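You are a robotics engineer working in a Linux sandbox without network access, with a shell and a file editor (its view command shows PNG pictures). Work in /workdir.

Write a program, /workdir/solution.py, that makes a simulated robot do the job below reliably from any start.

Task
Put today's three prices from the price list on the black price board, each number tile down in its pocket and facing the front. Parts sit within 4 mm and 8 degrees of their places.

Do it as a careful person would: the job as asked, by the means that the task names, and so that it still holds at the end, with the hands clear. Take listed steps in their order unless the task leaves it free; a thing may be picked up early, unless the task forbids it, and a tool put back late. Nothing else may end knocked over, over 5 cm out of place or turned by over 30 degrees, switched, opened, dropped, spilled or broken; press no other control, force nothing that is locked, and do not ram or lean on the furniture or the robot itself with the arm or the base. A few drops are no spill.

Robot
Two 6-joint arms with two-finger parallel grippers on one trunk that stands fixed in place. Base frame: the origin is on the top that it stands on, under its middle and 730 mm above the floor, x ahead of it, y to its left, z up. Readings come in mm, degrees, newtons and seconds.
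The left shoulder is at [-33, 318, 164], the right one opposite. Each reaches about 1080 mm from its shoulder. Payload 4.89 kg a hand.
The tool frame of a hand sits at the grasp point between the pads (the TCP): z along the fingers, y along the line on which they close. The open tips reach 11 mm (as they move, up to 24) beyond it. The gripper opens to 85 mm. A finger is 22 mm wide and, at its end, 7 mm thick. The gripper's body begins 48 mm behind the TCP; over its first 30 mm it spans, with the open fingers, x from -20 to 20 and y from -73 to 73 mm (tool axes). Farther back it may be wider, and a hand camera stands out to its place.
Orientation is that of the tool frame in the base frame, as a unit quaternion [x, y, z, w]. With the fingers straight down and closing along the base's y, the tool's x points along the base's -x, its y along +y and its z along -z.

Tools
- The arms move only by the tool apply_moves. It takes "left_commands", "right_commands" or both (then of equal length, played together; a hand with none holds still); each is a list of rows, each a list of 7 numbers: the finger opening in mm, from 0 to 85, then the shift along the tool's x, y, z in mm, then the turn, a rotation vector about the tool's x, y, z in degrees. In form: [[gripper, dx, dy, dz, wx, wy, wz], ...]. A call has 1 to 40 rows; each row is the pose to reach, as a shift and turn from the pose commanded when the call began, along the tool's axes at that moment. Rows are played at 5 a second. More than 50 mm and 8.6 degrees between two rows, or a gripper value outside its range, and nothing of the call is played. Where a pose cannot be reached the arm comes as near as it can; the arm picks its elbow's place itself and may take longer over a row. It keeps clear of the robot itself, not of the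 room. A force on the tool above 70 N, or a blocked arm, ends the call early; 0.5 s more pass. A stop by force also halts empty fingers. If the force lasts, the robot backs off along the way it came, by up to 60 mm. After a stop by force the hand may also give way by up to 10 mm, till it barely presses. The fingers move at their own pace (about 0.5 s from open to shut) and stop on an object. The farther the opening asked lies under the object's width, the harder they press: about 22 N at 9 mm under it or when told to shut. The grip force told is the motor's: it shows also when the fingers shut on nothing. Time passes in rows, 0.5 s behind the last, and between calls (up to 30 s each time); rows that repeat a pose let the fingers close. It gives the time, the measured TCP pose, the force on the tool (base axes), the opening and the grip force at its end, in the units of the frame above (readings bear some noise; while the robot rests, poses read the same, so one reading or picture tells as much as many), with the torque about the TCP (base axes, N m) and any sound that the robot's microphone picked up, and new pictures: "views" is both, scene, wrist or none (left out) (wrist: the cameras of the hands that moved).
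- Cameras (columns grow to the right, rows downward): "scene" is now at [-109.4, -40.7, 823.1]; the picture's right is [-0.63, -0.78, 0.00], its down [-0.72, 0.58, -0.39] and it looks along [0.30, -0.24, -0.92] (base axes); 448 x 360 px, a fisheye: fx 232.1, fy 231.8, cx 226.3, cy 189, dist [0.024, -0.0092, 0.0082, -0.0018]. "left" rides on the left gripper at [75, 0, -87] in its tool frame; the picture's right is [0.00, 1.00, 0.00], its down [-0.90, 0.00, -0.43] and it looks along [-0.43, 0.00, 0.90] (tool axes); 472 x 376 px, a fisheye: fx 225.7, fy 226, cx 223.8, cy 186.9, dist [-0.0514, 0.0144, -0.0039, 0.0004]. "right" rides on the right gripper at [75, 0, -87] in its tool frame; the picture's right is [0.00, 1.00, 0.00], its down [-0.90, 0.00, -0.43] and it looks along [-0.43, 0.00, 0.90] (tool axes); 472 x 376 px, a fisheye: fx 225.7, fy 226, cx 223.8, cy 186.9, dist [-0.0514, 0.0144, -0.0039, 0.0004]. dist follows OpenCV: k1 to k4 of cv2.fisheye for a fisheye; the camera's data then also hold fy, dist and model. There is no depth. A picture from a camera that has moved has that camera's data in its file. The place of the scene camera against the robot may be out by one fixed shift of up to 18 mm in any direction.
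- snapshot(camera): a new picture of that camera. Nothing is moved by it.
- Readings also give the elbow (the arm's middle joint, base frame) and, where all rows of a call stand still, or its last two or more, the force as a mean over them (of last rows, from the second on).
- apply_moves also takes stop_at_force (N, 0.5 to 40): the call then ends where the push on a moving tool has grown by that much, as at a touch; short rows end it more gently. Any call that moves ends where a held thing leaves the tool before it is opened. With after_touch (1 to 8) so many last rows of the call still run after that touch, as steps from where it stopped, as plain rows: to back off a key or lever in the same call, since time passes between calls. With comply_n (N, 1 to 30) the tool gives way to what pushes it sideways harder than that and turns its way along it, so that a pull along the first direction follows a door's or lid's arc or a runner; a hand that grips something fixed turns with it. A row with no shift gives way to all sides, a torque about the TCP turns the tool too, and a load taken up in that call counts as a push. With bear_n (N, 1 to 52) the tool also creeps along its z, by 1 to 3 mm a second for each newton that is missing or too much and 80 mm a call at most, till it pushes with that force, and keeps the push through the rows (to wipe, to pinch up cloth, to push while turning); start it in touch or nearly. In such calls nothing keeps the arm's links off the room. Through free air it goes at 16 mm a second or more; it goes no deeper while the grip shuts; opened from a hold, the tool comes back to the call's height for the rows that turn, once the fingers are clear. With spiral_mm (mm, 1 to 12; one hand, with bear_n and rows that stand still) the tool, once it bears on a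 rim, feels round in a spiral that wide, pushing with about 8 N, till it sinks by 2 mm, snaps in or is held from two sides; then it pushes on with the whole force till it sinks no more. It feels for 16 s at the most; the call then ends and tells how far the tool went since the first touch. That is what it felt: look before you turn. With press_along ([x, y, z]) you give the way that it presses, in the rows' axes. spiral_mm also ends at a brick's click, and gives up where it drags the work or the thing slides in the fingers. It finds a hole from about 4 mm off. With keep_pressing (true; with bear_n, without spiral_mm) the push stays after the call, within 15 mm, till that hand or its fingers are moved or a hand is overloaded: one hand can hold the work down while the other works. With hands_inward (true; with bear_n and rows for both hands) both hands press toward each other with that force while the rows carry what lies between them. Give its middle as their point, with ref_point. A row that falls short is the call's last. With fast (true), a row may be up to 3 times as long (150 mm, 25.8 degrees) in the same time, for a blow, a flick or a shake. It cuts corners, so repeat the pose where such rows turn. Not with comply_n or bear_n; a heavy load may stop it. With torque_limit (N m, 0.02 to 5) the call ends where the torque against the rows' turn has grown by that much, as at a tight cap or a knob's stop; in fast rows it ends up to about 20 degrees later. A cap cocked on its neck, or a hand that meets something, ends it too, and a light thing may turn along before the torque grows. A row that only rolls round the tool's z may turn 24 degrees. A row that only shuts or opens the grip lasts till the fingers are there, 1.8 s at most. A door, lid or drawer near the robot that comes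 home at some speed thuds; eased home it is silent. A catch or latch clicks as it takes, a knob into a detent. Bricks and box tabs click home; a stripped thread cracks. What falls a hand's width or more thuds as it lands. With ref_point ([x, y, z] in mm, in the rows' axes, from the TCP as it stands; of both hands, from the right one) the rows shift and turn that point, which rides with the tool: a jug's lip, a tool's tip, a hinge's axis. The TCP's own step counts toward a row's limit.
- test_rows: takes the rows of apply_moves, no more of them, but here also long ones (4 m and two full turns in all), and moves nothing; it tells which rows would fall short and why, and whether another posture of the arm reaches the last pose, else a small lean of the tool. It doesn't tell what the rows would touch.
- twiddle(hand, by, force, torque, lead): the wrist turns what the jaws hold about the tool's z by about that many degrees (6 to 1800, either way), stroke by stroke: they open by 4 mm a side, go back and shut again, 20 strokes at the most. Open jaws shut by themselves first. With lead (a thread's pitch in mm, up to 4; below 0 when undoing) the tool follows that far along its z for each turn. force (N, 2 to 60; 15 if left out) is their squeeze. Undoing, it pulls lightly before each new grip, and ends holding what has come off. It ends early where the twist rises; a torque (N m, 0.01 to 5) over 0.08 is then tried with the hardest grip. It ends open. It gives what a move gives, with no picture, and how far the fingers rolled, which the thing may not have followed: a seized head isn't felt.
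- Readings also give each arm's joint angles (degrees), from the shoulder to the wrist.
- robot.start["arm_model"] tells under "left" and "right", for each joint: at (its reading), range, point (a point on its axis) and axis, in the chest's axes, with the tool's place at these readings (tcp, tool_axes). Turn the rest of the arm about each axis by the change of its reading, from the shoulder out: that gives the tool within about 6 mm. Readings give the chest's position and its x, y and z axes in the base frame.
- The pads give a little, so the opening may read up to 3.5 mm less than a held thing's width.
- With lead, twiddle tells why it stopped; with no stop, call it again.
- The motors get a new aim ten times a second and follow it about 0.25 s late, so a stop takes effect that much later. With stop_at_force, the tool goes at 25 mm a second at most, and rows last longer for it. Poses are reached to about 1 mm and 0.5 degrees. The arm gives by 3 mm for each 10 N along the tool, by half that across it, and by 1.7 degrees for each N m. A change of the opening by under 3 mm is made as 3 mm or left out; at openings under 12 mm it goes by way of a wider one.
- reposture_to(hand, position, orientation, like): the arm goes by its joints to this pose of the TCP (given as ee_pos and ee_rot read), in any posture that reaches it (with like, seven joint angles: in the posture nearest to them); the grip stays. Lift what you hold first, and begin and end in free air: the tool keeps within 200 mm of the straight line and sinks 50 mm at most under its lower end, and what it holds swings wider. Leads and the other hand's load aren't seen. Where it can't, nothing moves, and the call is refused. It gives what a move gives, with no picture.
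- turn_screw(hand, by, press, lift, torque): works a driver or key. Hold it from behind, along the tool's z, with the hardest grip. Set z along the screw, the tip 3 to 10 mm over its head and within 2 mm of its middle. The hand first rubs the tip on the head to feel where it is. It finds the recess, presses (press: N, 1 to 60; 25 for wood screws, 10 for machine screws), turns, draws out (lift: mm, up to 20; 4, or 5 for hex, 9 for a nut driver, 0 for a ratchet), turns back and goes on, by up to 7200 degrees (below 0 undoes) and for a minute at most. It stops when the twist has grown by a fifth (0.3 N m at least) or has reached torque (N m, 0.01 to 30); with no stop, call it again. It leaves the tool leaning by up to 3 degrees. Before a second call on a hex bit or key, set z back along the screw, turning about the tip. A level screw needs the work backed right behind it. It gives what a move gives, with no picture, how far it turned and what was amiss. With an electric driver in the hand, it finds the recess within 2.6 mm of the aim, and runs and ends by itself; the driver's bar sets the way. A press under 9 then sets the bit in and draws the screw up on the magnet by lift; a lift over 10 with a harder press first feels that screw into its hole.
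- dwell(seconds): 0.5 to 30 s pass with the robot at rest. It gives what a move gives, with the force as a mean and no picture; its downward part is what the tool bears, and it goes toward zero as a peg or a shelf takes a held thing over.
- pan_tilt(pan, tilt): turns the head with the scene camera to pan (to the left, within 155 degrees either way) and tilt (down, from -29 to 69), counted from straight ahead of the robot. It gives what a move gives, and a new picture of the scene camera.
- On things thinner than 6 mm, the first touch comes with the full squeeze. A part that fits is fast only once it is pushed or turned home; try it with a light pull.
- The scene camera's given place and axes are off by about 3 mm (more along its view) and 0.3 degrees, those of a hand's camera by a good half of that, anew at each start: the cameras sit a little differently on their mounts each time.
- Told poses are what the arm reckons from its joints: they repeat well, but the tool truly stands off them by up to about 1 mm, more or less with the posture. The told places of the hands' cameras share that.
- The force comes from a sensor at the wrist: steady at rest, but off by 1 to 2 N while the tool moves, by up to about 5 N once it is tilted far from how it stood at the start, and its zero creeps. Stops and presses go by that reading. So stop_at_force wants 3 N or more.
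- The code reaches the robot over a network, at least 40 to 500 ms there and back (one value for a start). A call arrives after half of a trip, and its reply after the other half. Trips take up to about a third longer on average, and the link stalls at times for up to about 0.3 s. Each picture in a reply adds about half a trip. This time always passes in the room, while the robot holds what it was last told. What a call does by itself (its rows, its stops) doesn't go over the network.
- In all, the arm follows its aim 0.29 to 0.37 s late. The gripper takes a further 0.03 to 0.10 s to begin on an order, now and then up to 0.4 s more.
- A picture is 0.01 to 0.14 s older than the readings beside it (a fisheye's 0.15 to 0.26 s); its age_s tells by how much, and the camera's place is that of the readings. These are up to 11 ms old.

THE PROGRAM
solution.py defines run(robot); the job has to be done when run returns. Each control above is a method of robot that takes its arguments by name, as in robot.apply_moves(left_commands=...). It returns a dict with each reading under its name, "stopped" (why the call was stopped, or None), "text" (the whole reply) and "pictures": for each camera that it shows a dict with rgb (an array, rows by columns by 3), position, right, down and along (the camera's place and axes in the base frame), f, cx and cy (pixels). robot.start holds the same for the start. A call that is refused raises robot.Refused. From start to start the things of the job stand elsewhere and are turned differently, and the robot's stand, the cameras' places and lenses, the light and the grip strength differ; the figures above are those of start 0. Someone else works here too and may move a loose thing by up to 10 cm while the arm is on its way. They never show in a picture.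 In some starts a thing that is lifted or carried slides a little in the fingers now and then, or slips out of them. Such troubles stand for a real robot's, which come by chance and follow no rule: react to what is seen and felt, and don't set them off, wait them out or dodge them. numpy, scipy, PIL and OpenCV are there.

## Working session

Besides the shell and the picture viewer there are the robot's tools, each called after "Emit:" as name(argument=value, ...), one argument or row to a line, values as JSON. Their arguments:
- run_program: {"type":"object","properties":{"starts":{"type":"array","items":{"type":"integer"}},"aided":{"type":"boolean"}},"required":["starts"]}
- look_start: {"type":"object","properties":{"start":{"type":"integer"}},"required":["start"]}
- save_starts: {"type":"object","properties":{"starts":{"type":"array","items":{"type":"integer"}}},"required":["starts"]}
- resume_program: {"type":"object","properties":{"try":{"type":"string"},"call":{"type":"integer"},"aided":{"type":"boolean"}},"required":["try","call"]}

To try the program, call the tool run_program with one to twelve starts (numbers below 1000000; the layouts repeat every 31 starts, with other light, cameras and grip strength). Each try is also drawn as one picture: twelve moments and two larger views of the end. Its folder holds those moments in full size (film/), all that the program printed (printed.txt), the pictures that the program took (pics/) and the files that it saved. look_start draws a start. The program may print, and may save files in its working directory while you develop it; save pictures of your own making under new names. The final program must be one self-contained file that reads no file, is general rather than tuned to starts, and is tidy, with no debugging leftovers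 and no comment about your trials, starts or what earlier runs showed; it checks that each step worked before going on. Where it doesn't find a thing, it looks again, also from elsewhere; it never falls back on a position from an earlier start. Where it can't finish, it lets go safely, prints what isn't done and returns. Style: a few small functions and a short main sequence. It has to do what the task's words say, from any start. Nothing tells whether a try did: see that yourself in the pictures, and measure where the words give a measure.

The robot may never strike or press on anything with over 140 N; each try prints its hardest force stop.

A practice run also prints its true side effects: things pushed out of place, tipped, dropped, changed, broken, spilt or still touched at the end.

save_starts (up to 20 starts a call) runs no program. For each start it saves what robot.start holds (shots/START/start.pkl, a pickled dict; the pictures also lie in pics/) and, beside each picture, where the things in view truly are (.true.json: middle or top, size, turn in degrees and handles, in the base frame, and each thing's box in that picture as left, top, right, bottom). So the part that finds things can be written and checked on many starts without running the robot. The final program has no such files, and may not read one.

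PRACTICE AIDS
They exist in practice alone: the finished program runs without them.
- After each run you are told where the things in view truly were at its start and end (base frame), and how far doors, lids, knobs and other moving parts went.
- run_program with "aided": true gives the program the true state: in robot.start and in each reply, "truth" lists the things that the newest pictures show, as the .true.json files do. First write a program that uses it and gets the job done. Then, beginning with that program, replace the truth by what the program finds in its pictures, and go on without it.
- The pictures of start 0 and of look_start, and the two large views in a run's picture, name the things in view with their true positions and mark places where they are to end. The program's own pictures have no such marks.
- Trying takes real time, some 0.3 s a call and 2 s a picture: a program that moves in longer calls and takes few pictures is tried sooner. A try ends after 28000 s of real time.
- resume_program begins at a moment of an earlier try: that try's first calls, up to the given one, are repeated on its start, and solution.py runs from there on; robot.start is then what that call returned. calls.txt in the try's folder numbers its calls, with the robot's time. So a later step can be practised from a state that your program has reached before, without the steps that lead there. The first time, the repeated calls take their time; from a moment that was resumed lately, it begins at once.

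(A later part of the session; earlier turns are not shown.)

```bash
cd /workdir && cat build.sh && wc -l src/*.py && cat src/geo.py src/things.py src/view.py
```

```text
#!/bin/sh
# usage: build.sh [extra dev files]
cd /workdir && cat src/geo.py src/things.py src/view.py src/read.py src/arm.py src/cell.py src/loose.py src/plan.py src/job.py "$@" > solution.py && python -c "import solution" && wc -l solution.py
  159 src/arm.py
  195 src/cell.py
  110 src/geo.py
  222 src/job.py
  145 src/loose.py
  132 src/plan.py
   54 src/read.py
   34 src/things.py
  137 src/view.py
 1188 total
"""Sets the prices of the price list on the price board, tile by tile.

Lengths are in mm and angles in degrees. Poses are 4 x 4 matrices.
A thing's x points to its back, its y to its left and its z up.
"""
from contextlib import suppress
from functools import cache, partial
from itertools import chain, islice, pairwise, product

import cv2
import numpy as np
from numpy.linalg import inv, norm
from scipy.ndimage import gaussian_filter, uniform_filter
from scipy.spatial.transform import Rotation


class Unfinished(Exception):
    """The job cannot be carried on."""


class Mishap(Exception):
    """A step went wrong. If a tile is astray, the argument is a pose near which it was last."""


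# ---------------------------------------------------------------- geometry

GREEN, WOOD, WHITE, BLACK, YELLOW, PRINT = range(6)
UP = np.array([0., 0., 1.])


def pose(at=(0, 0, 0), **turns):
    """A shift, followed by turns about the named axes."""
    T = np.eye(4)
    T[:3, 3] = at
    for axis, angle in turns.items():
        T[:3, :3] = T[:3, :3] @ Rotation.from_euler(axis, angle, degrees=True).as_matrix()
    return T


def poses(vectors):
    """Poses from rows of a shift and a rotation vector."""
    vectors = np.array(vectors, float)
    T = np.tile(np.eye(4), (len(vectors), 1, 1))
    T[:, :3, 3] = vectors[:, :3]
    T[:, :3, :3] = Rotation.from_rotvec(vectors[:, 3:], degrees=True).as_matrix()
    return T


def vector(T):
    return np.r_[T[:3, 3], Rotation.from_matrix(T[:3, :3]).as_rotvec(degrees=True)]


def apart(A, B):
    """How far two poses lie apart, with a degree counted as a millimetre."""
    return norm(vector(inv(A) @ B))


def raised(T, rise):
    return pose(rise * UP) @ T


def apply(T, points):
    return points @ T[..., :3, :3].swapaxes(-1, -2) + T[..., None, :3, 3]


def grid(*axes):
    return np.stack(np.meshgrid(*axes, indexing='ij'), -1).reshape(-1, len(axes))


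def box(centre, size, paint=BLACK, **turns):
    return pose(centre, **turns), np.array(size) / 2, paint


def surface(boxes, spacing):
    """Points all over the boxes."""
    points = []
    for T, half, _ in boxes:
        unit = grid(*[np.linspace(-1, 1, int(2 * h / spacing) + 2) for h in half])
        points.append(apply(T, unit[abs(unit).max(1) == 1] * half))
    return np.concatenate(points)


def cast(boxes, eye, rays):
    """How far each ray goes till it meets a box or the table, and the paint there."""
    depth = eye[2] / np.maximum(-rays[:, 2], 1e-3)
    paint = np.full(len(rays), GREEN)
    for T, half, colour in boxes:
        to = T[:3, 3] - eye
        near = np.flatnonzero(rays @ to > (np.sqrt(to @ to - half @ half) if to @ to > half @ half else -np.inf))
        along = rays[near] @ T[:3, :3] + 1e-9
        middle, spread = to @ T[:3, :3] / along, half / abs(along)
        enter, leave = (middle - spread).max(1), (middle + spread).min(1)
        hit = (0 < enter) & (enter < leave) & (enter < depth[near])
        depth[near[hit]], paint[near[hit]] = enter[hit], colour
    return depth, paint


def distance(boxes, points):
    """Distance of each point from the nearest box; zero inside one."""
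    least, columns = np.full(len(points), np.inf), np.ascontiguousarray(points.T)
    for T, half, _ in boxes:
        out = abs(T[:3, :3].T @ (columns - T[:3, 3:])) - half[:, None]
        least = np.minimum(least, (np.maximum(out, 0) ** 2).sum(0))
    return np.sqrt(least)


def room(boxes, points):
    """The least room between the points and the boxes or the table."""
    points = points.reshape(-1, 3)
    return min(distance(boxes, points).min(), points[:, 2].min())


# ---------------------------------------------------------------- the things

TILE = np.array([5., 32., 50.])
TILE_POINTS = surface([box((0, 0, 0), TILE)], 8)
POCKETS = {(row, k): pose((50 * row, 40 * k, 33 + 36 * row))
           for row, count in enumerate((3, 4, 4)) for k in range(count)}
SLOTS = {(row, k): pose((55 * row, 45 * k, 32)) for row in (-1, 0, 1) for k in (-1, 0, 1)}
BOARD = [part for row in range(3) for part in (
    box((12.5 + 50 * row, 129, 10 + 18 * row), (50, 310, 20 + 36 * row)),
    box((50 * row, 212.5, 38 + 36 * row), (5, 133, 36), YELLOW))]
BOARD += [part for T in POCKETS.values() for part in (
    box(T[:3, 3] - 13 * UP, (13, 39.5, .2), WHITE), box(T[:3, 3] - 13 * UP, (7.5, 34, .3)))]
LETTERING = box((-12.5, 129, 10), (1, 250, 14), WHITE)
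HOLDER = [box((0, 0, 9), (150, 144, 18), WOOD)]
CARD = [box((0, 0, 134), (3, 420, 300), WHITE, y=27), box((-7, 0, 120), (4, 380, 150), PRINT, y=27),
        box((96, 0, 133), (3, 420, 272), WHITE, y=-12), box((28, 0, 1), (192, 420, 2), WHITE)]
PRICE_COLUMN = pose((-4.5, -125, 125), y=27)


class Thing:
    """Boxes at a pose, with places for tiles. digits holds the tiles that stand there: None till one is read."""

    def __init__(self, parts, places, T, digits=()):
        self.parts, self.places, self.T, self.digits = parts, places, T, dict(digits)
        self.reviewed = self.drawn = False

    def place(self, key):
        return self.T @ self.places[key]

    def boxes(self, without=None):
        tiles = [(self.places[key], TILE / 2, WHITE) for key in self.digits if key != without]
        return [(self.T @ T, half, paint) for T, half, paint in self.parts + tiles]

class Camera:
    """A fisheye camera at the place where it took a picture."""

    def __init__(self, picture, on_hand=True):
        self.camera, self.on_hand = picture, on_hand
        self.eye = np.array(picture['position'], float)
        self.axes = np.array([picture[key] for key in ('right', 'down', 'along')], float)

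    def project(self, points):
        """Columns and rows of the points, and whether they are in the picture, clear of the hand."""
        c = self.camera
        x, y, z = np.moveaxis((points - self.eye) @ self.axes.T, -1, 0)
        radius = np.hypot(x, y) + 1e-9
        angle = np.arctan2(radius, z)
        scale = angle * np.polyval([*c['dist'][::-1], 1], angle ** 2) / radius
        u, v = c['f'] * x * scale + c['cx'], c['fy'] * y * scale + c['cy']
        rows, columns = c['rgb'].shape[:2]
        seen = (angle < 1.02) & (u > 0) & (u < columns - 1) & (v > 0) & (v < rows - 1)
        if self.on_hand:
            seen &= v - c['cy'] < np.clip(.7 * abs(u - c['cx']) - 25, 12, 50)
        return u * seen, v * seen, seen

    def rays(self):
        """The direction in which each pixel looks, row by row."""
        c = self.camera
        v, u = grid(*map(np.arange, c['rgb'].shape[:2])).T
        x, y = (u - c['cx']) / c['f'], (v - c['cy']) / c['fy']
        angle = bent = np.hypot(x, y) + 1e-9
        for _ in range(5):
            angle = bent / np.polyval([*c['dist'][::-1], 1], angle ** 2)
        return np.c_[x * np.sin(angle) / bent, y * np.sin(angle) / bent, np.cos(angle)] @ self.axes

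    def expects(self, boxes, points):
        """What should be seen in the direction of each point: its place and its paint."""
        rays = (points - self.eye) / norm(points - self.eye, axis=1, keepdims=True)
        depth, paint = cast(boxes, self.eye, rays)
        return self.eye + rays * depth[:, None], paint


class View(Camera):
    """A picture, balanced on the green of the table, whose pixels are sorted into paints."""

    def __init__(self, picture, on_hand=True):
        super().__init__(picture, on_hand)
        self.rgb = picture['rgb'].astype(np.float32) + 1
        smooth = cv2.GaussianBlur(self.rgb, (0, 0), 2).reshape(-1, 3)
        smooth = smooth[(smooth[:, 1] > smooth[:, 1].max() / 4) & (smooth[:, 2] > .6 * smooth[:, 1])]
        greenness = smooth[:, 1] / smooth[:, ::2].max(1)
        self.rgb /= np.median(smooth[greenness >= np.percentile(greenness, 90)], 0)
        r, light, b = np.log(cv2.GaussianBlur(self.rgb, (0, 0), .6)).transpose(2, 0, 1)
        r, b = r - light, b - light
        paint = np.select([(b < -.4) & (r < .3), (r > .1) & (r < .6) & (b < np.clip(.4 * r - .11, -.05, -.01)),
                           r > .4, b - r > .4, (r + .7 * b < .08) & (light > -.9),
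                           light - 7 * np.clip(b - .12, -.05, .06) < -.45],
                          [YELLOW, WOOD, WHITE, BLACK, GREEN, BLACK], WHITE)
        paints = np.eye(PRINT + 1, dtype=np.float32)[paint]
        ink = (b > .16) & (r > 0) & (cv2.dilate(light, np.ones((5, 5))) > np.maximum(light + .3, .1))
        paints[..., PRINT] = cv2.dilate(ink.astype(np.uint8), np.ones((9, 9)))
        self.paints = cv2.GaussianBlur(paints, (0, 0), .8)

    def shows(self, points, paint, unseen=0.):
        """How much the picture shows that paint at each point."""
        u, v, seen = self.project(points)
        return np.where(seen, self.paints[np.rint(v).astype(int), np.rint(u).astype(int), paint], unseen)

    def face(self, T, lefts, heights):
        """The colours on the y-z plane of a pose, as seen squarely from its front."""
        points = apply(T, grid([0.], heights, lefts)[:, [0, 2, 1]]).reshape(len(heights), -1, 3)
        u, v, _ = self.project(points)
        return cv2.remap(self.rgb, u.astype(np.float32), v.astype(np.float32), cv2.INTER_LINEAR)


def climb(score, T, spread, rounds):
    """Improves a pose by ever smaller random nudges, each along a few of its axes."""
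    random = np.random.default_rng(0)
    for k in range(rounds):
        nudges = random.normal(size=(50, 6)) * (random.random((50, 6)) < .6) * spread * .8 ** k
        options = T @ poses(np.r_[np.zeros((1, 6)), nudges])
        T = options[np.argmax(score(options))]
    return T


def likeness(view, thing, others, count):
    """A function that tells, from 0 to 1, how well poses of the thing agree with the view."""
    random = np.random.default_rng(0)
    boxes = thing.boxes()
    aims = np.concatenate([apply(T, random.uniform(-1, 1, (count // len(boxes), 3)) * (half + 2 + half.max() / 6))
                           for T, half, _ in boxes])
    points, paint = view.expects(boxes + others, aims)
    keep = view.project(points)[2] & (distance(others, points) > .1) & (distance(boxes, points) < 70)
    points, paint = apply(inv(thing.T), points[keep]), paint[keep]
    members = paint[:, None] == np.arange(PRINT + 1)
    counts = members.sum(0)
    weights = np.sqrt(counts) / max(np.sqrt(counts).sum(), 1)

    def score(options):
        agreement = view.shows(apply(options, points), paint, .3) @ members / np.maximum(counts, 1)
        return np.exp(np.log(.05 + .95 * agreement) @ weights) * (len(points) > count / 10)
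    return score


def fit(view, thing, others):
    """Moves the thing's model onto what the view shows; gives the likeness."""
    for size in (9, 4, 2):
        score = likeness(view, thing, others, 4000)
        thing.T = climb(score, thing.T, size * np.array([1, 1, 0, 0, 0, .6]), 11)
    return score(thing.T[None])[0]


def stray_wood(view, thing, others):
    """The share of wood that the view shows on the bare table round the thing, or lacks on it."""
    points = apply(thing.T, grid(*[np.arange(-130, 131, 5)] * 2, [9]))
    paint = view.expects(thing.boxes() + others, points)[1]
    wood = points[(paint == WOOD) & view.project(points)[2]]
    return (view.shows(points[paint == GREEN], WOOD).sum() + view.shows(wood, GREEN).sum()) / max(len(wood), 1)


def search(view, thing, others, spots, most_turn):
    """Tries the thing on all free spots, turned either way from how it stands; gives the best likeness."""
    score = likeness(view, thing, [], 250)
    spots = spots[distance(others, spots) > 30]
    turns = vector(thing.T)[5] + np.arange(-most_turn, most_turn + 1, 10)
    turned = [poses(np.c_[spots, np.tile((0, 0, turn), (len(spots), 1))]) for turn in turns]
    firsts = np.array([options[np.argmax(score(options))] for options in turned])
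    found = []
    for thing.T in firsts[np.argsort(-score(firsts))[:4]]:
        found.append((fit(view, thing, others) * (distance(others, thing.T[None, :3, 3])[0] > 30), thing.T))
    best, thing.T = max(found, key=lambda pair: pair[0])
    return best


def wall_behind(view):
    """A box for the wall, which stands where the green of the table ends, with a margin."""
    ahead = np.arange(1000, 250, -5.)
    green = view.shows(grid(ahead, np.arange(-600, 600, 10), [0]), GREEN).reshape(len(ahead), -1).mean(1)
    return box((ahead[np.argmax(green > green.max() / 3)] + 30, 0, 500), (100, 3000, 1000), WHITE)
```

```bash
cd /workdir && cat src/read.py src/arm.py src/cell.py
```

```text
# ---------------------------------------------------------------- reading digits

FONT = """
..+##+.. ...+#+.. .+####+. .+####+. ...+##+. .######. .+####+. +######+ .+####+. .+####+.
.######. ..+###.. .######. .######. ..+####. +######. .######. +######+ .######. .######.
+##++##+ ..####.. +##++##+ +##++##. ..+####. +##+++.. +##++##+ .+++###+ +##++##+ +##++##+
+##++##+ ..+###.. +##..##+ .++.+##+ ..#####. +##..... +##..++. ....###. +##++##+ +##++##+
+##..##+ ...+##.. +##..##+ ....+##. ..#++##. +#####+. +##..... ....##+. +##++##+ +##..##+
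+##..##+ ...+##.. ....+##+ ...+###. .+#++##. +######. +##+++.. ...+##+. .######. +##++##+
+##..##+ ...+##.. ....###. ...+###. .##.+##. .##++##+ +######. ...###.. .######. +######+
+##..##+ ...+##.. ...+##+. ....###. .##.+##. .+..+##+ +######+ ..+##+.. +##++##+ .######+
+##..##+ ...+##.. ...##+.. ....+##+ +##.+##. .....##+ +##++##+ ..###... +##++##+ ..+++##+
+##..##+ ...+##.. ..###... +++..##+ +##+###+ +#+..##+ +##..##+ ..###... +##..##+ .....##+
+##++##+ ...+##.. .+##+... +##..##+ +######+ +##.+##+ +##++##+ .+##+... +##..##+ .++..##+
+##++##+ ...+##.. .###+... +##++##. .+++###+ +##++##+ +##++##+ .+##+... +##++##+ +##++##+
.######. ...+##.. +######. .######. ....+##. +######. .######. .###+... .######. .######.
..+##+.. ...+#+.. +######. .+####+. ....+#+. .+####+. .+####+. .+##.... .+####+. .+####+.
"""
GLYPHS = [cv2.GaussianBlur(np.pad(np.kron(glyph[:, :8], np.ones((2, 2))), 3), (0, 0), 1).astype(np.float32)
          for glyph in np.hsplit(np.array([['.+#'.find(c) for c in line + ' '] for line in FONT.split('\n')[1:-1]]), 10)]


def digit_in(ink, least):
    """The digit, 28 pixels high, that clearly fits best somewhere in a picture of ink, or None."""
    scores = [cv2.matchTemplate(ink, glyph, cv2.TM_CCOEFF_NORMED).max() for glyph in GLYPHS]
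    second, best = np.sort(scores)[-2:]
    return int(np.argmax(scores)) if best > max(least, second + .025) else None


def read_tile(view, T):
    """The digit of a tile whose front the view shows at just that pose, and not too slantwise, or None."""
    front = T @ pose((-TILE[0] / 2, 0, 7.5))
    along, across, _ = (front[:3, 3] - view.eye) @ front[:3, :3] / norm(front[:3, 3] - view.eye)
    if along < .31 or abs(across) > .75:
        return None
    face = view.face(front, np.arange(15, -16, -1.), np.arange(21, -22, -1.))
    return digit_in(1 - face[..., 1] / face[..., 0], .87)


def read_list(view, card):
    """The digits of the list, keyed like the pockets: by the line from below and the place from the right."""
    red = view.face(card.T @ PRICE_COLUMN, np.arange(95, -95, -1.), np.arange(100, -100, -1.))[..., 0]
    ink = 1 - red / cv2.morphologyEx(red, cv2.MORPH_CLOSE, np.ones((15, 15)))
    blots = cv2.connectedComponentsWithStats((ink > .5).astype(np.uint8))[2][1:, :4].tolist()
    lines = {}
    for x, y, w, h in sorted((blot for blot in blots if max(blot[2], 24) < blot[3] < 50), reverse=True):
        line = lines.setdefault(next((top for top in lines if abs(top - y) < 20), y), [])
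        if not line or line[-1][0] - x - w < .28 * h:
            cut = cv2.getRectSubPix(ink, (round(1.15 * h), round(1.35 * h)), (x + w / 2 - .5, y + h / 2 - .5))
            line.append((x, digit_in(cv2.resize(cut, (25, 38)), .7)))
    return {(row, k): digit for row, top in enumerate(sorted(lines, reverse=True))
            for k, (_, digit) in enumerate(lines[top])}


# ---------------------------------------------------------------- an arm

DOWN = pose(y=180)
HOVER = 70
TRAVEL_GAP = 12
NARROW = 18


def reach_of_tips(opening):
    return 24 - 13 * (opening / 85) ** 2.7


@cache
def hand_shape(opening):
    """Points on the fingers, the linkage, the body and the camera, in the tool frame."""
    tip, gap = reach_of_tips(opening), opening / 2
    fingers = [box((0, side * (gap + thick / 2), tip - back), (22, thick, long))
               for side in (-1, 1) for thick, back, long in ((7, 2.5, 5), (14, 22, 34))]
    links = [part for side in (-1, 1) for part in (
        box((0, side * (gap + 18), tip - 46), (34, 36, 18)), box((0, side * (gap / 2 + 32), -40), (42, 54, 18)))]
    body = [box((0, 0, -64), (48, 150, 36)), box((20, 0, -102), (156, 92, 50))]
    return np.r_[surface(fingers, 7), surface(links, 13), surface(body, 18)]


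def backed(T, way):
    return T @ pose(-way * UP)


def slant(T):
    """Angle between a tool pose's fingers and straight down."""
    return np.degrees(np.arccos(np.clip(-T[2, 2], -1, 1)))


class Arm:
    """One arm. It moves on arcs round its base, with the wrist's roll kept within its range."""

    def __init__(self, robot, name):
        self.robot, self.name, self.reply = robot, name, robot.start
        self.opening, self.holding = NARROW, False
        self.base = np.array(robot.start['arm_model'][name]['point'][0]) * (1, 1, 0)
        self.side = np.sign(self.base[1])
        self.first_tool, self.first_camera = self.tool(), Camera(robot.start['pictures'][name])
        self.mount = apply(inv(self.first_tool), self.first_camera.eye[None])[0]
        self.camera_error = np.zeros(3)

    def reading(self, key):
        return self.reply[f'{self.name}_{key}']

    def tool(self):
        T = pose(self.reading('ee_pos'))
        T[:3, :3] = Rotation.from_quat(self.reading('ee_rot')).as_matrix()
        return T

    def polar(self, T):
        """Radius, bearing and height about the base, and the turn away from the easiest wrist."""
        x, y, z = T[:3, 3] - self.base
        bearing = np.degrees(np.arctan2(y, x))
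        return np.r_[np.hypot(x, y), bearing, z, vector(pose(z=-bearing - 20 * self.side) @ T @ DOWN)[3:]]

    def cartesian(self, radius, bearing, height, *turn):
        upright = pose(self.base, z=bearing) @ pose((radius, 0, height), z=20 * self.side)
        return upright @ poses([(0, 0, 0, *(turn or (0, 0, 0)))])[0] @ DOWN

    def path(self, stops, step=40):
        """Poses from the first stop through the others, at most a step and 8 degrees apart."""
        path = []
        for a, b in pairwise(map(self.polar, stops)):
            d = b - a
            length = norm([d[0], np.radians(d[1]) * max(a[0], b[0]), d[2]])
            count = int(max(length / step, (abs(d[1]) + norm(d[3:])) / 8)) + 1
            path += [self.cartesian(*(a + d * k / count)) for k in range(1, count + 1)]
        return path

    def wrist(self, T):
        """The middles of balls, 55 mm in radius, that hold the wrist's joints with the tool at T."""
        centre, offset = backed(T, 242)[:3, 3], -134 * self.side
        x, y, _ = centre - self.base
        heading = np.arctan2(y, x) - np.arcsin(np.clip(offset / np.hypot(x, y), -1, 1))
        across = np.array([-np.sin(heading), np.cos(heading), 0])
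        inward = np.cross(across, T[:3, 2])
        row = centre + 100 * inward / norm(inward) - np.outer((0, .5, 1, 1.3), offset * across)
        return np.r_[row, [centre, centre + 75 * T[:3, 2]]]

    def room(self, boxes, path, shape):
        """The least room that a shape in the tool frame and the wrist have along the poses."""
        return min(room(boxes, apply(np.array(path), shape)), room(boxes, np.array([*map(self.wrist, path)])) - 55)

    def aloft(self, T):
        radius, bearing, height, _, _, roll = self.polar(T)
        return self.cartesian(max(radius, 380), bearing, max(height, 380), 0, 0, roll)

    def route(self, boxes, shape, start, goal, before=(), after=(), floor=0):
        """Stops on a way that is clear and within reach, as are the stops before and after it, or None."""
        gap = max(min(TRAVEL_GAP, self.room(boxes, [start, goal], shape)) - 1, 0)
        ends = ([raised(T, max(floor + height - T[2, 3], 0)) for T in (start, goal)] for height in range(90, 400, 40))
        clear = (pair for pair in ends if self.room(boxes, self.path([start, *pair, goal], 20), shape) > gap)
        lowest = next(clear, None)
        for pair in [lowest] * bool(lowest) + [[self.aloft(start), self.aloft(goal)]]:
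            if (self.room(boxes, self.path([start, *pair, goal], 20), shape) > gap
                    and self.reaches([*before, *pair, goal, *after])):
                return [*pair, goal]
        return None

    def rows(self, path):
        """The commands for the poses, with turns that run on past 180 degrees."""
        rows = [vector(inv(self.tool()) @ T) for T in path]
        for last, row in pairwise(rows):
            if norm(row[3:] - last[3:]) > 180:
                row[3:] *= 1 - 360 / norm(row[3:])
        return {f'{self.name}_commands': [[self.opening, *row.tolist()] for row in rows]}

    def reaches(self, stops):
        legs = [self.path(leg) for leg in pairwise([self.tool(), *stops])]
        every = sum(map(len, legs)) // (40 - len(legs)) + 1
        rows = [T for leg in legs for T in leg[::-every][::-1]]
        try:
            return 'short' not in self.robot.test_rows(**self.rows(rows))['text']
        except self.robot.Refused:
            return False

    def play(self, path, **options):
        """Plays the poses in one call; tells whether it ran to its end. What is held must stay in the fingers."""
        self.reply = self.robot.apply_moves(**self.rows(path), **options)
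        if self.holding and self.reading('opening') < self.opening + 2:
            self.opening, self.holding = max(self.opening, NARROW), False
            raise Mishap(self.tool())
        return not self.reply['stopped']

    def move(self, *stops, step=40):
        """Goes from stop to stop; tells whether it arrived."""
        for stop in stops:
            for _ in range(6):
                if apart(self.tool(), stop) < 4:
                    break
                path = self.path([self.tool(), stop], step)[:18]
                if not self.play(path + path[-1:] * 2) or apart(self.tool(), path[-1]) > 15:
                    return False
            else:
                return False
        return True

    def feel(self, goal, step):
        """Goes slowly toward the goal till it touches something; gives the way that is left."""
        self.play(self.path([self.tool(), goal], step), stop_at_force=4)
        return norm((self.tool() - goal)[:3, 3])

    def grip(self, opening, holding=False):
        self.opening, self.holding = opening, holding
        self.reply = self.robot.apply_moves(**self.rows([self.tool()] * 4))

    def sees(self, T, points):
        """Whether the hand's camera would have all the points in view with the tool at T."""
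        return self.first_camera.project(apply(self.first_tool @ inv(T), points))[2].all()

    def view(self):
        picture = self.robot.snapshot(camera=self.name)['pictures'][self.name]
        return View({**picture, 'position': picture['position'] + self.tool()[:3, :3] @ self.camera_error})


# ---------------------------------------------------------------- the robot among the things

SPOTS = grid(np.arange(0, 680, 15.), np.arange(-720, 450, 15.), [0.])
FRONT_VIEWS = [(away, azimuth, 48) for away in (210, 280) for azimuth in (0, -30, 30, -55, 55)]


class Cell:
    """The two arms, of which one at most is over the table, and what is known of the things."""

    def __init__(self, robot):
        self.robot, self.things, self.walls, self.arm = robot, [], [], None
        self.arms, self.drags_left = [Arm(robot, 'left'), Arm(robot, 'right')], 6

    def boxes(self, without=None):
        return self.walls + [part for thing in self.things if thing is not without for part in thing.boxes()]

    def sources(self, digit):
        """The things and places to take a digit from: loose tiles first, unread ones last."""
        options = [(thing, key) for thing in self.things if thing is not self.board
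                   for key, shown in thing.digits.items() if shown in (digit, None)]
        return sorted(options, key=lambda pair: (pair[0] in self.holders, pair[0].digits[pair[1]] is None, pair[1]))

    def remoteness(self, digit):
        base = (self.arm or self.arms[0]).base
        return [norm(thing.T[:3, 3] - base) * (thing in self.holders) for thing, _ in self.sources(digit)]

    def forget(self, thing, key):
        del thing.digits[key]
        if not thing.parts:
            self.things.remove(thing)

    def go(self, goal, load=None):
        """Takes the working hand to the goal, by a higher way if it is stopped. load is its shape with a tile."""
        arm = self.arm
        shape = hand_shape(arm.opening) if load is None else load
        for floor in (0, 120, 240):
            stops = arm.route(self.boxes(), shape, arm.tool(), goal, floor=floor)
            if stops and arm.move(*stops):
                return
            arm.move(backed(arm.tool(), 30), step=15)
        raise Unfinished(f'the {arm.name} arm finds no free way')

    def use(self, arm):
        """Swings the working arm out of the way and this one, if any, in."""
        if arm is self.arm:
            return
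        if self.arm:
            self.go(self.arm.cartesian(380, -10, 450) if self.arm.side > 0 else self.arm.cartesian(290, 10, 560))
        for swinging, place in ((self.arm, (270, 157, 600)), (arm, (290, 10, 560))):
            if swinging and swinging.side < 0 and not swinging.move(swinging.cartesian(*place)):
                raise Unfinished('the right arm is blocked')
        self.arm = arm

    def arms_for(self, point):
        """Brings in the arms that may reach the point one after the other, the likelier first."""
        for arm in sorted(self.arms, key=lambda arm: norm(point - arm.base) - 250 * (arm is self.arm)):
            if norm(point - arm.base) < 900:
                self.use(arm)
                yield arm

    def view_from(self, options):
        """A view from the first of a few tool poses that the working arm can take and leave again, or None."""
        arm, boxes, shape = self.arm, self.boxes(), hand_shape(self.arm.opening)
        for T in islice((T for T in options if arm.room(boxes, [T], shape) > 2 * TRAVEL_GAP), 4):
            stops = arm.route(boxes, shape, arm.tool(), T, after=[arm.aloft(T)])
            if stops:
                return arm.view() if arm.move(*stops) else None
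        return None

    def look(self, points, eye):
        """A view of the points from the eye's place, or None."""
        arm = self.arm
        x, y, _ = points.mean(0) - eye
        aimed, now = pose(eye, z=np.degrees(np.arctan2(y, x))), arm.polar(arm.tool())
        options = [aimed @ pose(y=-tilt, z=turn) @ DOWN @ pose(-arm.mount)
                   for tilt in (0, 25, 50) for turn in range(0, 360, 45)]
        options = [T for T in options if arm.sees(T, points)]
        return self.view_from(sorted(options, key=lambda T: 2 * slant(T) + norm((arm.polar(T) - now)[3:])))

    def views(self, T, points, angles):
        """Views of the points from round about them: each by distance, azimuth from T's front and elevation."""
        middle = points.mean(0)
        for _ in self.arms_for(middle):
            for away, azimuth, elevation in angles:
                view = self.look(points, middle - away * (T @ pose(z=azimuth, y=elevation))[:3, 0])
                if view:
                    yield view

    def refit(self, view, thing):
        """Corrects the thing's pose by the view; tells whether the view shows it well enough for that."""
        before, others = thing.T, self.boxes(thing)
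        if (fit(view, thing, others) < .6 or apart(before, thing.T) > 45
                or thing in self.holders and stray_wood(view, thing, others) > .15):
            thing.T = before
            return False
        thing.reviewed = False
        return True

    def calibrate(self, arm):
        """Looks down on the pockets with the wrist rolled four ways, to place both them and the hand's camera."""
        self.use(arm)
        board, middle = self.board, pose((50, 60, 0))
        options = [board.T @ middle @ pose(190 * UP, z=roll) @ DOWN @ pose((-40, 0, 0)) for roll in range(0, 360, 90)]
        arm.camera_error = np.zeros(3)
        shots = [(T, view) for T in sorted(options, key=lambda T: arm.polar(T)[5])
                 if (view := self.view_from([T])) and self.refit(view, board)]
        if not shots:
            raise Unfinished(f'the {arm.name} hand cannot see the pockets')
        found = []
        for _, view in shots:
            self.refit(view, board)
            found.append(vector(board.T @ middle))
        equations = [np.c_[np.eye(2), -T[:2, :2]] for T, _ in shots] + [.3 * np.eye(4)[2:]]
        x, y, *error = np.linalg.lstsq(np.vstack(equations), np.r_[np.array(found)[:, :2].ravel(), 0, 0])[0]
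        arm.camera_error[:2], board.T = error, pose((x, y, 0), z=np.median(found, 0)[5]) @ inv(middle)

    def overview(self, pan=0):
        self.use(None)
        return View(self.robot.pan_tilt(pan=pan, tilt=66)['pictures']['scene'], on_hand=False)

    def survey(self):
        """Finds the board, the tile holders and the price list from above."""
        for self.arm in self.arms:
            self.use(None)
        for pan in (0, -20, 20):
            self.scene, self.things = self.overview(pan), []
            self.walls = [wall_behind(self.scene)]
            for parts, places, least in ((BOARD, POCKETS, .45), *[(HOLDER, SLOTS, .45)] * 2, (CARD, {}, .6)):
                thing = Thing(parts, places, pose((300, -130, 0)), dict.fromkeys(places if parts is HOLDER else ()))
                if search(self.scene, thing, self.boxes(), SPOTS, 60) > least:
                    self.things.append(thing)
            if len(self.things) == 4:
                self.board, *self.holders, self.card = self.things
                self.first_scene = self.scene
                return
        raise Unfinished('the board, the two tile holders and the price list were not all found')

    def review(self):
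        """Looks from above again and follows what has been moved. A shift that most things share is the camera's."""
        self.scene = self.overview()
        twins = {thing: Thing(thing.parts, {}, thing.T) for thing in (self.board, *self.holders, self.card)}
        for thing, twin in twins.items():
            fit(self.scene, twin, self.boxes(thing))
        error = np.median([(thing.T - twin.T)[:3, 3] for thing, twin in twins.items()], 0)
        for view in (self.scene, self.first_scene):
            view.eye = view.camera['position'] + error
        for thing in (*self.holders, self.card):
            others, twin = self.boxes(thing), Thing(thing.parts, {}, thing.T)
            to_beat = max(likeness(self.scene, twin, others, 4000)(thing.T[None])[0] + .05, .45)
            near = SPOTS[norm(SPOTS - thing.T[:3, 3], axis=1) < 160]
            if search(self.scene, twin, others, near, 30) > to_beat and apart(twin.T, thing.T) > 20:
                thing.T = twin.T
            thing.reviewed = True

    def read_prices(self):
        """The digit that each pocket is to show."""
        for _ in range(3):
            points = apply(self.card.T @ PRICE_COLUMN, grid([0], [-80, 90], [-95, 90]))
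            for view in islice(self.views(self.card.T, points, list(product((260, 330), (0, -20, 20), (47, 62)))), 4):
                self.refit(view, self.card)
                digits = read_list(view, self.card)
                if digits.keys() == POCKETS.keys() and None not in digits.values():
                    return digits
            self.review()
        raise Unfinished('the price list could not be read')

    def read_tiles(self, thing, keys):
        """Notes the digit at each of these places, or that it is empty; tells whether it saw the thing."""
        seen, unread, upper = False, set(keys), grid([-TILE[0] / 2], (-9, 0, 9), (10, 15, 20))
        points = np.concatenate([apply(thing.place(key), grid([0], [-16, 16], [0, 25])) for key in keys])
        for view in islice(self.views(thing.T, points, FRONT_VIEWS), 5):
            if thing is not self.board and not self.refit(view, thing):
                continue
            seen = True
            for key in list(unread):
                digit = read_tile(view, thing.place(key))
                if digit is not None:
                    thing.digits[key] = digit
                elif sum(view.shows(apply(thing.place(key), upper), paint).mean() for paint in (WOOD, GREEN)) > .9:
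                    thing.digits.pop(key, None)
                else:
                    continue
                unread.remove(key)
            if not unread:
                break
        return seen

    def read_holder(self, holder):
        for _ in range(3):
            if self.read_tiles(holder, list(SLOTS)):
                return
            self.review()
        raise Unfinished('a tile holder could not be seen from near by')
```

```bash
cd /workdir && cat src/loose.py src/plan.py
```

```text
# ---------------------------------------------------------------- finding a loose tile

RING_VIEWS = [(230, azimuth, 55) for azimuth in (0, 120, 240)] + [(230, 0, 85)] + [
    (250, azimuth, 55) for azimuth in (60, 180, 300)]
FLIPS = [pose(), pose(x=180), pose(y=180), pose(z=180)]


class Evidence:
    """Where a view shows white that no known thing explains (1), and where no white, not even in shade (-1)."""

    def __init__(self, view, boxes):
        depth, paint = (values.reshape(view.rgb.shape[:2]) for values in cast(boxes, view.eye, view.rays()))
        explained = cv2.dilate(np.isin(paint, (WHITE, PRINT)).astype(np.uint8), np.ones((7, 7)))
        white = view.paints[..., WHITE]
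        _, patches, sizes, _ = cv2.connectedComponentsWithStats((white > .5) * (1 - explained))
        explained[(sizes[patches, cv2.CC_STAT_AREA] > 3500) & (patches > 0)] = 1
        self.view, self.depth = view, cv2.dilate(depth, np.ones((3, 3)))
        light, black = view.rgb[..., 1], view.paints[..., BLACK]
        self.dark = black * (light < 1.25 * np.median([*light[paint == BLACK], .4]))
        self.votes = np.minimum(2 * white + 1.2 * black - .2 * self.dark - 1, 1 - explained)

    def at(self, points, lit=1):
        """The votes on a tile's being at the points; none where they are hidden. Only a lit side cannot look dark."""
        u, v, seen = self.view.project(points)
        pixels = np.rint(v).astype(int), np.rint(u).astype(int)
        seen &= norm(points - self.view.eye, axis=-1) < self.depth[pixels] + 3
        return (self.votes[pixels] - lit * self.dark[pixels]) * seen


@cache
def tile_skin():
    """Points on a tile's six sides, and their outward normals, each as long as its share of the area."""
    points, normals = [], []
    for axis, sign in product(range(3), (-1, 1)):
        ticks = [(np.arange(count) + .5) / count - .5 for count in (2, 8, 12)]
        ticks[axis] = [sign / 2]
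        side = grid(*ticks) * TILE
        points.append(side)
        normals.append(np.tile(sign * np.eye(3)[axis] * TILE.prod() / TILE[axis] / len(side), (len(side), 1)))
    return np.concatenate(points), np.concatenate(normals)


def coverage(evidence, options):
    """For each pose of a tile, the area in mm² of unexplained white that it covers, less that of other paints."""
    points, normals = tile_skin()
    points, normals, total = apply(options, points), normals @ options[:, :3, :3].swapaxes(1, 2), 0
    lit = np.clip(normals[..., 2] / norm(normals, axis=-1), .2, 1)
    for item in evidence:
        rays = item.view.eye - points
        total += (item.at(points, lit) * np.maximum((normals * rays).sum(-1), 0) / norm(rays, axis=-1)).sum(-1)
    return total / len(evidence)


def ground(boxes, point):
    """The height of what lies below a point."""
    return point[2] - cast(boxes, point, -UP[None])[0][0]


def at_rest(T, boxes):
    """The pose set level if it nearly is or has nothing to lean on, and then down on what lies just below."""
    axis = np.argmax(abs(T[2, :3]))
    if abs(T[2, axis]) < np.cos(np.radians(13)) and distance(boxes, apply(T, TILE_POINTS)).min() < 10:
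        return T
    T = T.copy()
    T[:3, :3] = Rotation.align_vectors(UP, T[:3, axis] * np.sign(T[2, axis]))[0].as_matrix() @ T[:3, :3]
    drop = T[2, 3] - TILE[axis] / 2 - ground(boxes, T[:3, 3] + 5 * UP)
    return raised(T, -drop) if abs(drop) < 6 else T


def white_spots(evidence, near):
    """The three points round about a point on whose unexplained white the views agree best."""
    side = np.arange(-160, 161, 4.)
    cells = grid(near[0] + side, near[1] + side, np.arange(2, 150, 4.))
    votes = np.maximum(np.mean([item.at(cells) for item in evidence], 0) - .2, 0)
    votes = gaussian_filter(votes.reshape(len(side), len(side), -1) ** 2, 2.5).ravel()
    for _ in range(3):
        middle = cells[np.argmax(votes)]
        votes[norm(cells - middle, axis=1) < 40] = 0
        yield middle


def fit_tile(evidence, boxes, middle):
    """The pose of a tile near the point that best explains the views, and the area that it explains."""
    def score(options):
        return coverage(evidence, options) - 999 * (distance(boxes, options[:, :3, 3]) < 1)
    turns = [pose(z=turn, y=lean, x=roll) for turn, lean, roll in product(range(0, 180, 18), range(-90, 90, 30), (0, 90))]
    shifts = poses(grid((-4, 0, 4), (-9, 0, 9), range(-20, 21, 10), [0], [0], [0]))
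    firsts = np.array([options[np.argmax(score(options))] for options in (pose(middle) @ T @ shifts for T in turns)])
    fits = np.array([climb(score, T, np.repeat((4, 14), 3), 14) for T in firsts[np.argsort(-score(firsts))[:8]]])
    T = at_rest(fits[np.argmax(score(fits))], boxes)
    turn = pose(-T[:3, 3]) @ T
    T = climb(lambda options: score(options @ turn), pose(T[:3, 3]), np.array([2, 2, 0, 0, 0, 3]), 10) @ turn
    return T, score(T[None])[0]


def best_tile(cell, views, near):
    """The likeliest tile in the views. The board's lettering and the robot's grey feet are no tiles."""
    feet = [box(base, (120, 120, 400), WHITE) for base in (0 * UP, *(arm.base for arm in cell.arms))]
    boxes = cell.boxes() + feet + Thing([LETTERING], {}, cell.board.T).boxes()
    evidence = [Evidence(view, boxes) for view in views]
    return max((fit_tile(evidence, boxes, middle) for middle in white_spots(evidence, near)), key=lambda pair: pair[1])


def turned_right(cell, T, views, left_at, digit):
    """Which way round the tile is, and its digit: as it was left, as the views show, or else face down and unread."""
    options = [T @ flip for flip in FLIPS]
    as_left = [option for option in options if apart(option, left_at) < 20]
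    if as_left and digit is not None:
        return as_left[0], digit
    backs = [way * T[:3, 0] for way in (1, -1) if abs(T[2, 0]) < .8]
    squarely = (islice(cell.views(pose(z=np.degrees(np.arctan2(y, x))), apply(T, TILE_POINTS), FRONT_VIEWS), 2)
                for x, y, _ in backs)
    for view in chain(views, *squarely):
        for option in options:
            if (digit := read_tile(view, option)) is not None:
                return option, digit
    return max(as_left or options, key=lambda option: option[2, 0] + option[2, 2] / 10), None


def new_white(cell):
    """The place where a new look from above shows something white on what was bare table."""
    cell.review()
    spots = grid(np.arange(-150, 750, 5.), np.arange(-800, 500, 5.), [3.])
    gain = cell.scene.shows(spots, WHITE) * cell.first_scene.shows(spots, GREEN)
    gain = uniform_filter((gain * (cell.scene.expects(cell.boxes(), spots)[1] == GREEN)).reshape(180, -1), 5)
    return spots[np.argmax(gain)] if gain.max() > .6 else None


def find_tile(cell, left_at, digit=None):
    """Looks for a tile round about the pose where it was last, or else all over the table, and adds it to the things."""
    near = left_at[:3, 3]
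    for _ in range(4):
        near = np.r_[near[:2], ground(cell.boxes(), near * (1, 1, 0) + 200 * UP) + 15]
        views = list(islice(cell.views(pose(), near + grid(*[(-35, 35)] * 2, [0]), RING_VIEWS), 5))
        T, area = best_tile(cell, views, near) if len(views) > 1 else (pose(near), 0)
        if area > 85 and norm((T[:3, 3] - near)[:2]) < 50:
            tile = Thing([], {0: pose()}, T, {0: None})
            cell.things.append(tile)
            tile.T, tile.digits[0] = turned_right(cell, T, views, left_at, digit)
            return
        if area > 85 or (near := new_white(cell)) is None:
            near = T[:3, 3]
    raise Unfinished('a tile that got away was not found again')


# ---------------------------------------------------------------- planning how to move a tile

MOST_SLANT = 50
FINGERTIPS = 4
LEANS = [(0, 0)] + [(heading, lean) for lean in (15, 30) for heading in range(0, 360, 45)]
BETWEEN_ARMS = np.array([350., 0., 0.])
PAD = grid(np.arange(-10.5, 11), [0.], np.arange(-36.5, 0))
STANCES = [[pose(25 * UP)], [pose(16 * UP, x=turn) for turn in (90, -90)], [pose(2.5 * UP, y=turn) for turn in (90, -90)]]


class Grasp:
    """A hold on a tile: the tool's pose in the tile's frame, with the pads on two opposite sides."""

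    def __init__(self, T, width):
        self.T, self.width, self.opening = T, width, width + 13
        self.open, self.shut = hand_shape(self.opening), hand_shape(width)
        self.load = np.r_[self.shut, apply(inv(T), TILE_POINTS)]
        self.area = (abs(apply(T, PAD + reach_of_tips(width) * UP)) < TILE / 2).all(1).sum()

    def room(self, arm, boxes, tile):
        """The least room that the hand has at a tile, and as it comes or leaves."""
        T = tile @ self.T
        coming = [backed(T, way) for way in (0, 20, 45, HOVER)]
        return min(arm.room(boxes, [T], self.shut), arm.room(boxes, coming, self.open))


def grasps(arm, boxes, tiles, axes):
    """Holds that suit the tile at each of the poses, one for each way to point the hand, the best first."""
    found, floor = [], apply(tiles[0], TILE_POINTS)[:, 2].min() + .4
    boxes = [part for part in boxes if distance([part], np.array(tiles)[:, :3, 3]).min() < 330]
    for axis, lean, roll in product(axes, range(0, 360, 15), (0, 180)):
        turn = (pose(z=-90), pose(), pose(x=90))[axis] @ pose(y=lean, z=roll)
        steepest = max(slant(tile @ turn) for tile in tiles)
        if steepest > MOST_SLANT:
            continue
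        options = []
        for tips in grid(*[[0] if k in (0, axis) else TILE[k] * np.array([0, -.27, .27]) for k in range(3)]):
            T = tiles[0] @ pose(tips) @ backed(turn, reach_of_tips(TILE[axis]) - 3 * (axis > 0))
            T = raised(T, max(floor - apply(T, hand_shape(TILE[axis]))[:, 2].min(), 0))
            grasp = Grasp(inv(tiles[0]) @ T, TILE[axis])
            gap = min(grasp.room(arm, boxes, tile) for tile in tiles) if grasp.area > 10 else 0
            if gap > .2:
                twist = sum(norm(arm.polar(tile @ grasp.T)[3:]) for tile in tiles)
                options.append((steepest / 15 + twist / 300 + norm(tips) / 10 - min(gap, 4) - np.log(grasp.area), grasp))
        found += sorted(options, key=lambda pair: pair[0])[:1]
    return [grasp for _, grasp in sorted(found, key=lambda pair: pair[0])]


def way_out(arm, boxes, tile, grasp):
    """The stops by which the hand comes to the tile and lifts it clear, or None if it cannot."""
    T = tile @ grasp.T
    there = arm.route(boxes, grasp.open, arm.tool(), backed(T, HOVER), after=[T])
    for lift in ([raised(T, HOVER)], [raised(T, 17), backed(raised(T, 17), HOVER - 17)]) if there else ():
        if arm.room(boxes, arm.path([raised(T, 17), *lift], 10), grasp.load) > .2 and arm.reaches([*there, T, *lift]):
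            return [*there, T], lift
    return None


def can_put(arm, boxes, before, grasp, target):
    """Whether the hand, after these stops, can take its tile to the target and leave it there."""
    T = target @ grasp.T
    return grasp.room(arm, boxes, target) > .2 and bool(
        arm.route(boxes, grasp.load, before[-1], raised(T, HOVER), before, [T, backed(T, HOVER)]))


def free_spots(cell, near):
    """Bare spots on the table that are handy for the working arm, those with space and near a point first."""
    bare, open_round = (cell.scene.shows(SPOTS[:, None] + grid(*[(-way, 0, way)] * 2, [0]), GREEN).mean(1)
                        for way in (60, 130))
    reach, space = norm(SPOTS - cell.arm.base, axis=1), distance(cell.boxes(), SPOTS)
    usable = (bare > .9) & (space > 70) & (320 < reach) & (reach < 700) & (norm(SPOTS, axis=1) > 220)
    cost, chosen = norm(SPOTS - near, axis=1) - 2 * np.minimum(space, 140) - 250 * open_round, []
    for spot in SPOTS[usable][np.argsort(cost[usable])]:
        if len(chosen) < 5 and all(norm(spot - other) > 80 for other in chosen):
            chosen.append(spot)
    return chosen


def upright(tile):
    return tile[2, 2] > .999


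def can_stand_up(arm, boxes, tile):
    """Whether the hand could take a tile at this pose in such a way as to stand it upright."""
    return any(can_put(arm, boxes, [arm.aloft(tile @ grasp.T)], grasp, tile)
               for grasp in grasps(arm, boxes, [tile, pose((300, 0, 900))], (0, 1)))


def table_targets(cell, stances, near, grasp):
    """Poses on the table near a point, in one of the stances, where the held tile could be left and taken on from."""
    arm, boxes = cell.arm, cell.boxes()
    targets = [pose(spot, z=turn) @ stance for stance in stances if slant(stance @ grasp.T) < MOST_SLANT
               for spot, turn in product(free_spots(cell, near), range(0, 360, 45))]
    targets.sort(key=lambda T: norm(arm.polar(T @ grasp.T)[3:]) + norm(T[:3, 3] - near) / 4)
    return (T for T in targets if grasp.room(arm, boxes, T) > .2 and (upright(T) or can_stand_up(arm, boxes, T)))


def plan_move(cell, thing, key, pocket=None, aside=None):
    """A grasp, the stops that lift the tile, and a target: the pocket, or one that aside gives for the grasp."""
    tile, boxes = thing.place(key), cell.boxes(thing) + thing.boxes(key)
    for arm in cell.arms_for(tile[:3, 3]):
        for grasp in grasps(arm, boxes, [tile], range(3)) if aside else grasps(arm, boxes, [tile, pocket], [0]):
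            stops = None
            for target in islice(aside(grasp), 10) if aside else [pocket]:
                stops = stops or way_out(arm, boxes, tile, grasp)
                if not stops:
                    break
                if can_put(arm, boxes, [*stops[0], *stops[1]], grasp, target):
                    return grasp, [inv(tile) @ T for T in stops[1]], target
    return None


def plan_drag(cell, tile):
    """A tool pose with the fingertips on a loose tile, and a shift that takes the tile toward free space, or None."""
    boxes, middle, shape = cell.boxes(tile), tile.T[:3, 3], hand_shape(FINGERTIPS)
    outline = apply(raised(tile.T, 3), TILE_POINTS)
    shifts = sorted((40 * pose(z=turn)[:3, 0] for turn in range(0, 360, 30)),
                    key=lambda shift: -distance(boxes, np.r_[outline + shift / 2, outline + shift]).clip(0, 25).sum())
    aims = [(middle + ahead * shift, shift) for ahead in (0, .35) for shift in shifts[:4]]
    aims = [(np.r_[at[:2], top], shift) for at, shift in aims if (top := ground(tile.boxes(), at + 50 * UP)) > 1]
    for arm in cell.arms_for(middle):
        for (heading, lean), (top, shift), roll in product(LEANS, aims, range(0, 360, 30)):
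            turn = pose(z=heading, y=lean) @ pose(z=roll) @ DOWN
            points = apply(turn, shape)
            start = pose(top - points[points[:, 2] < points[:, 2].min() + 1].mean(0)) @ turn
            end = pose(shift) @ start
            if (arm.room(boxes, [backed(T, way) for T in (start, end) for way in (0, 35, HOVER)], shape) > 1
                    and arm.route(boxes, shape, arm.tool(), backed(start, HOVER), after=[start, end])):
                return start, pose(shift)
    return None
```

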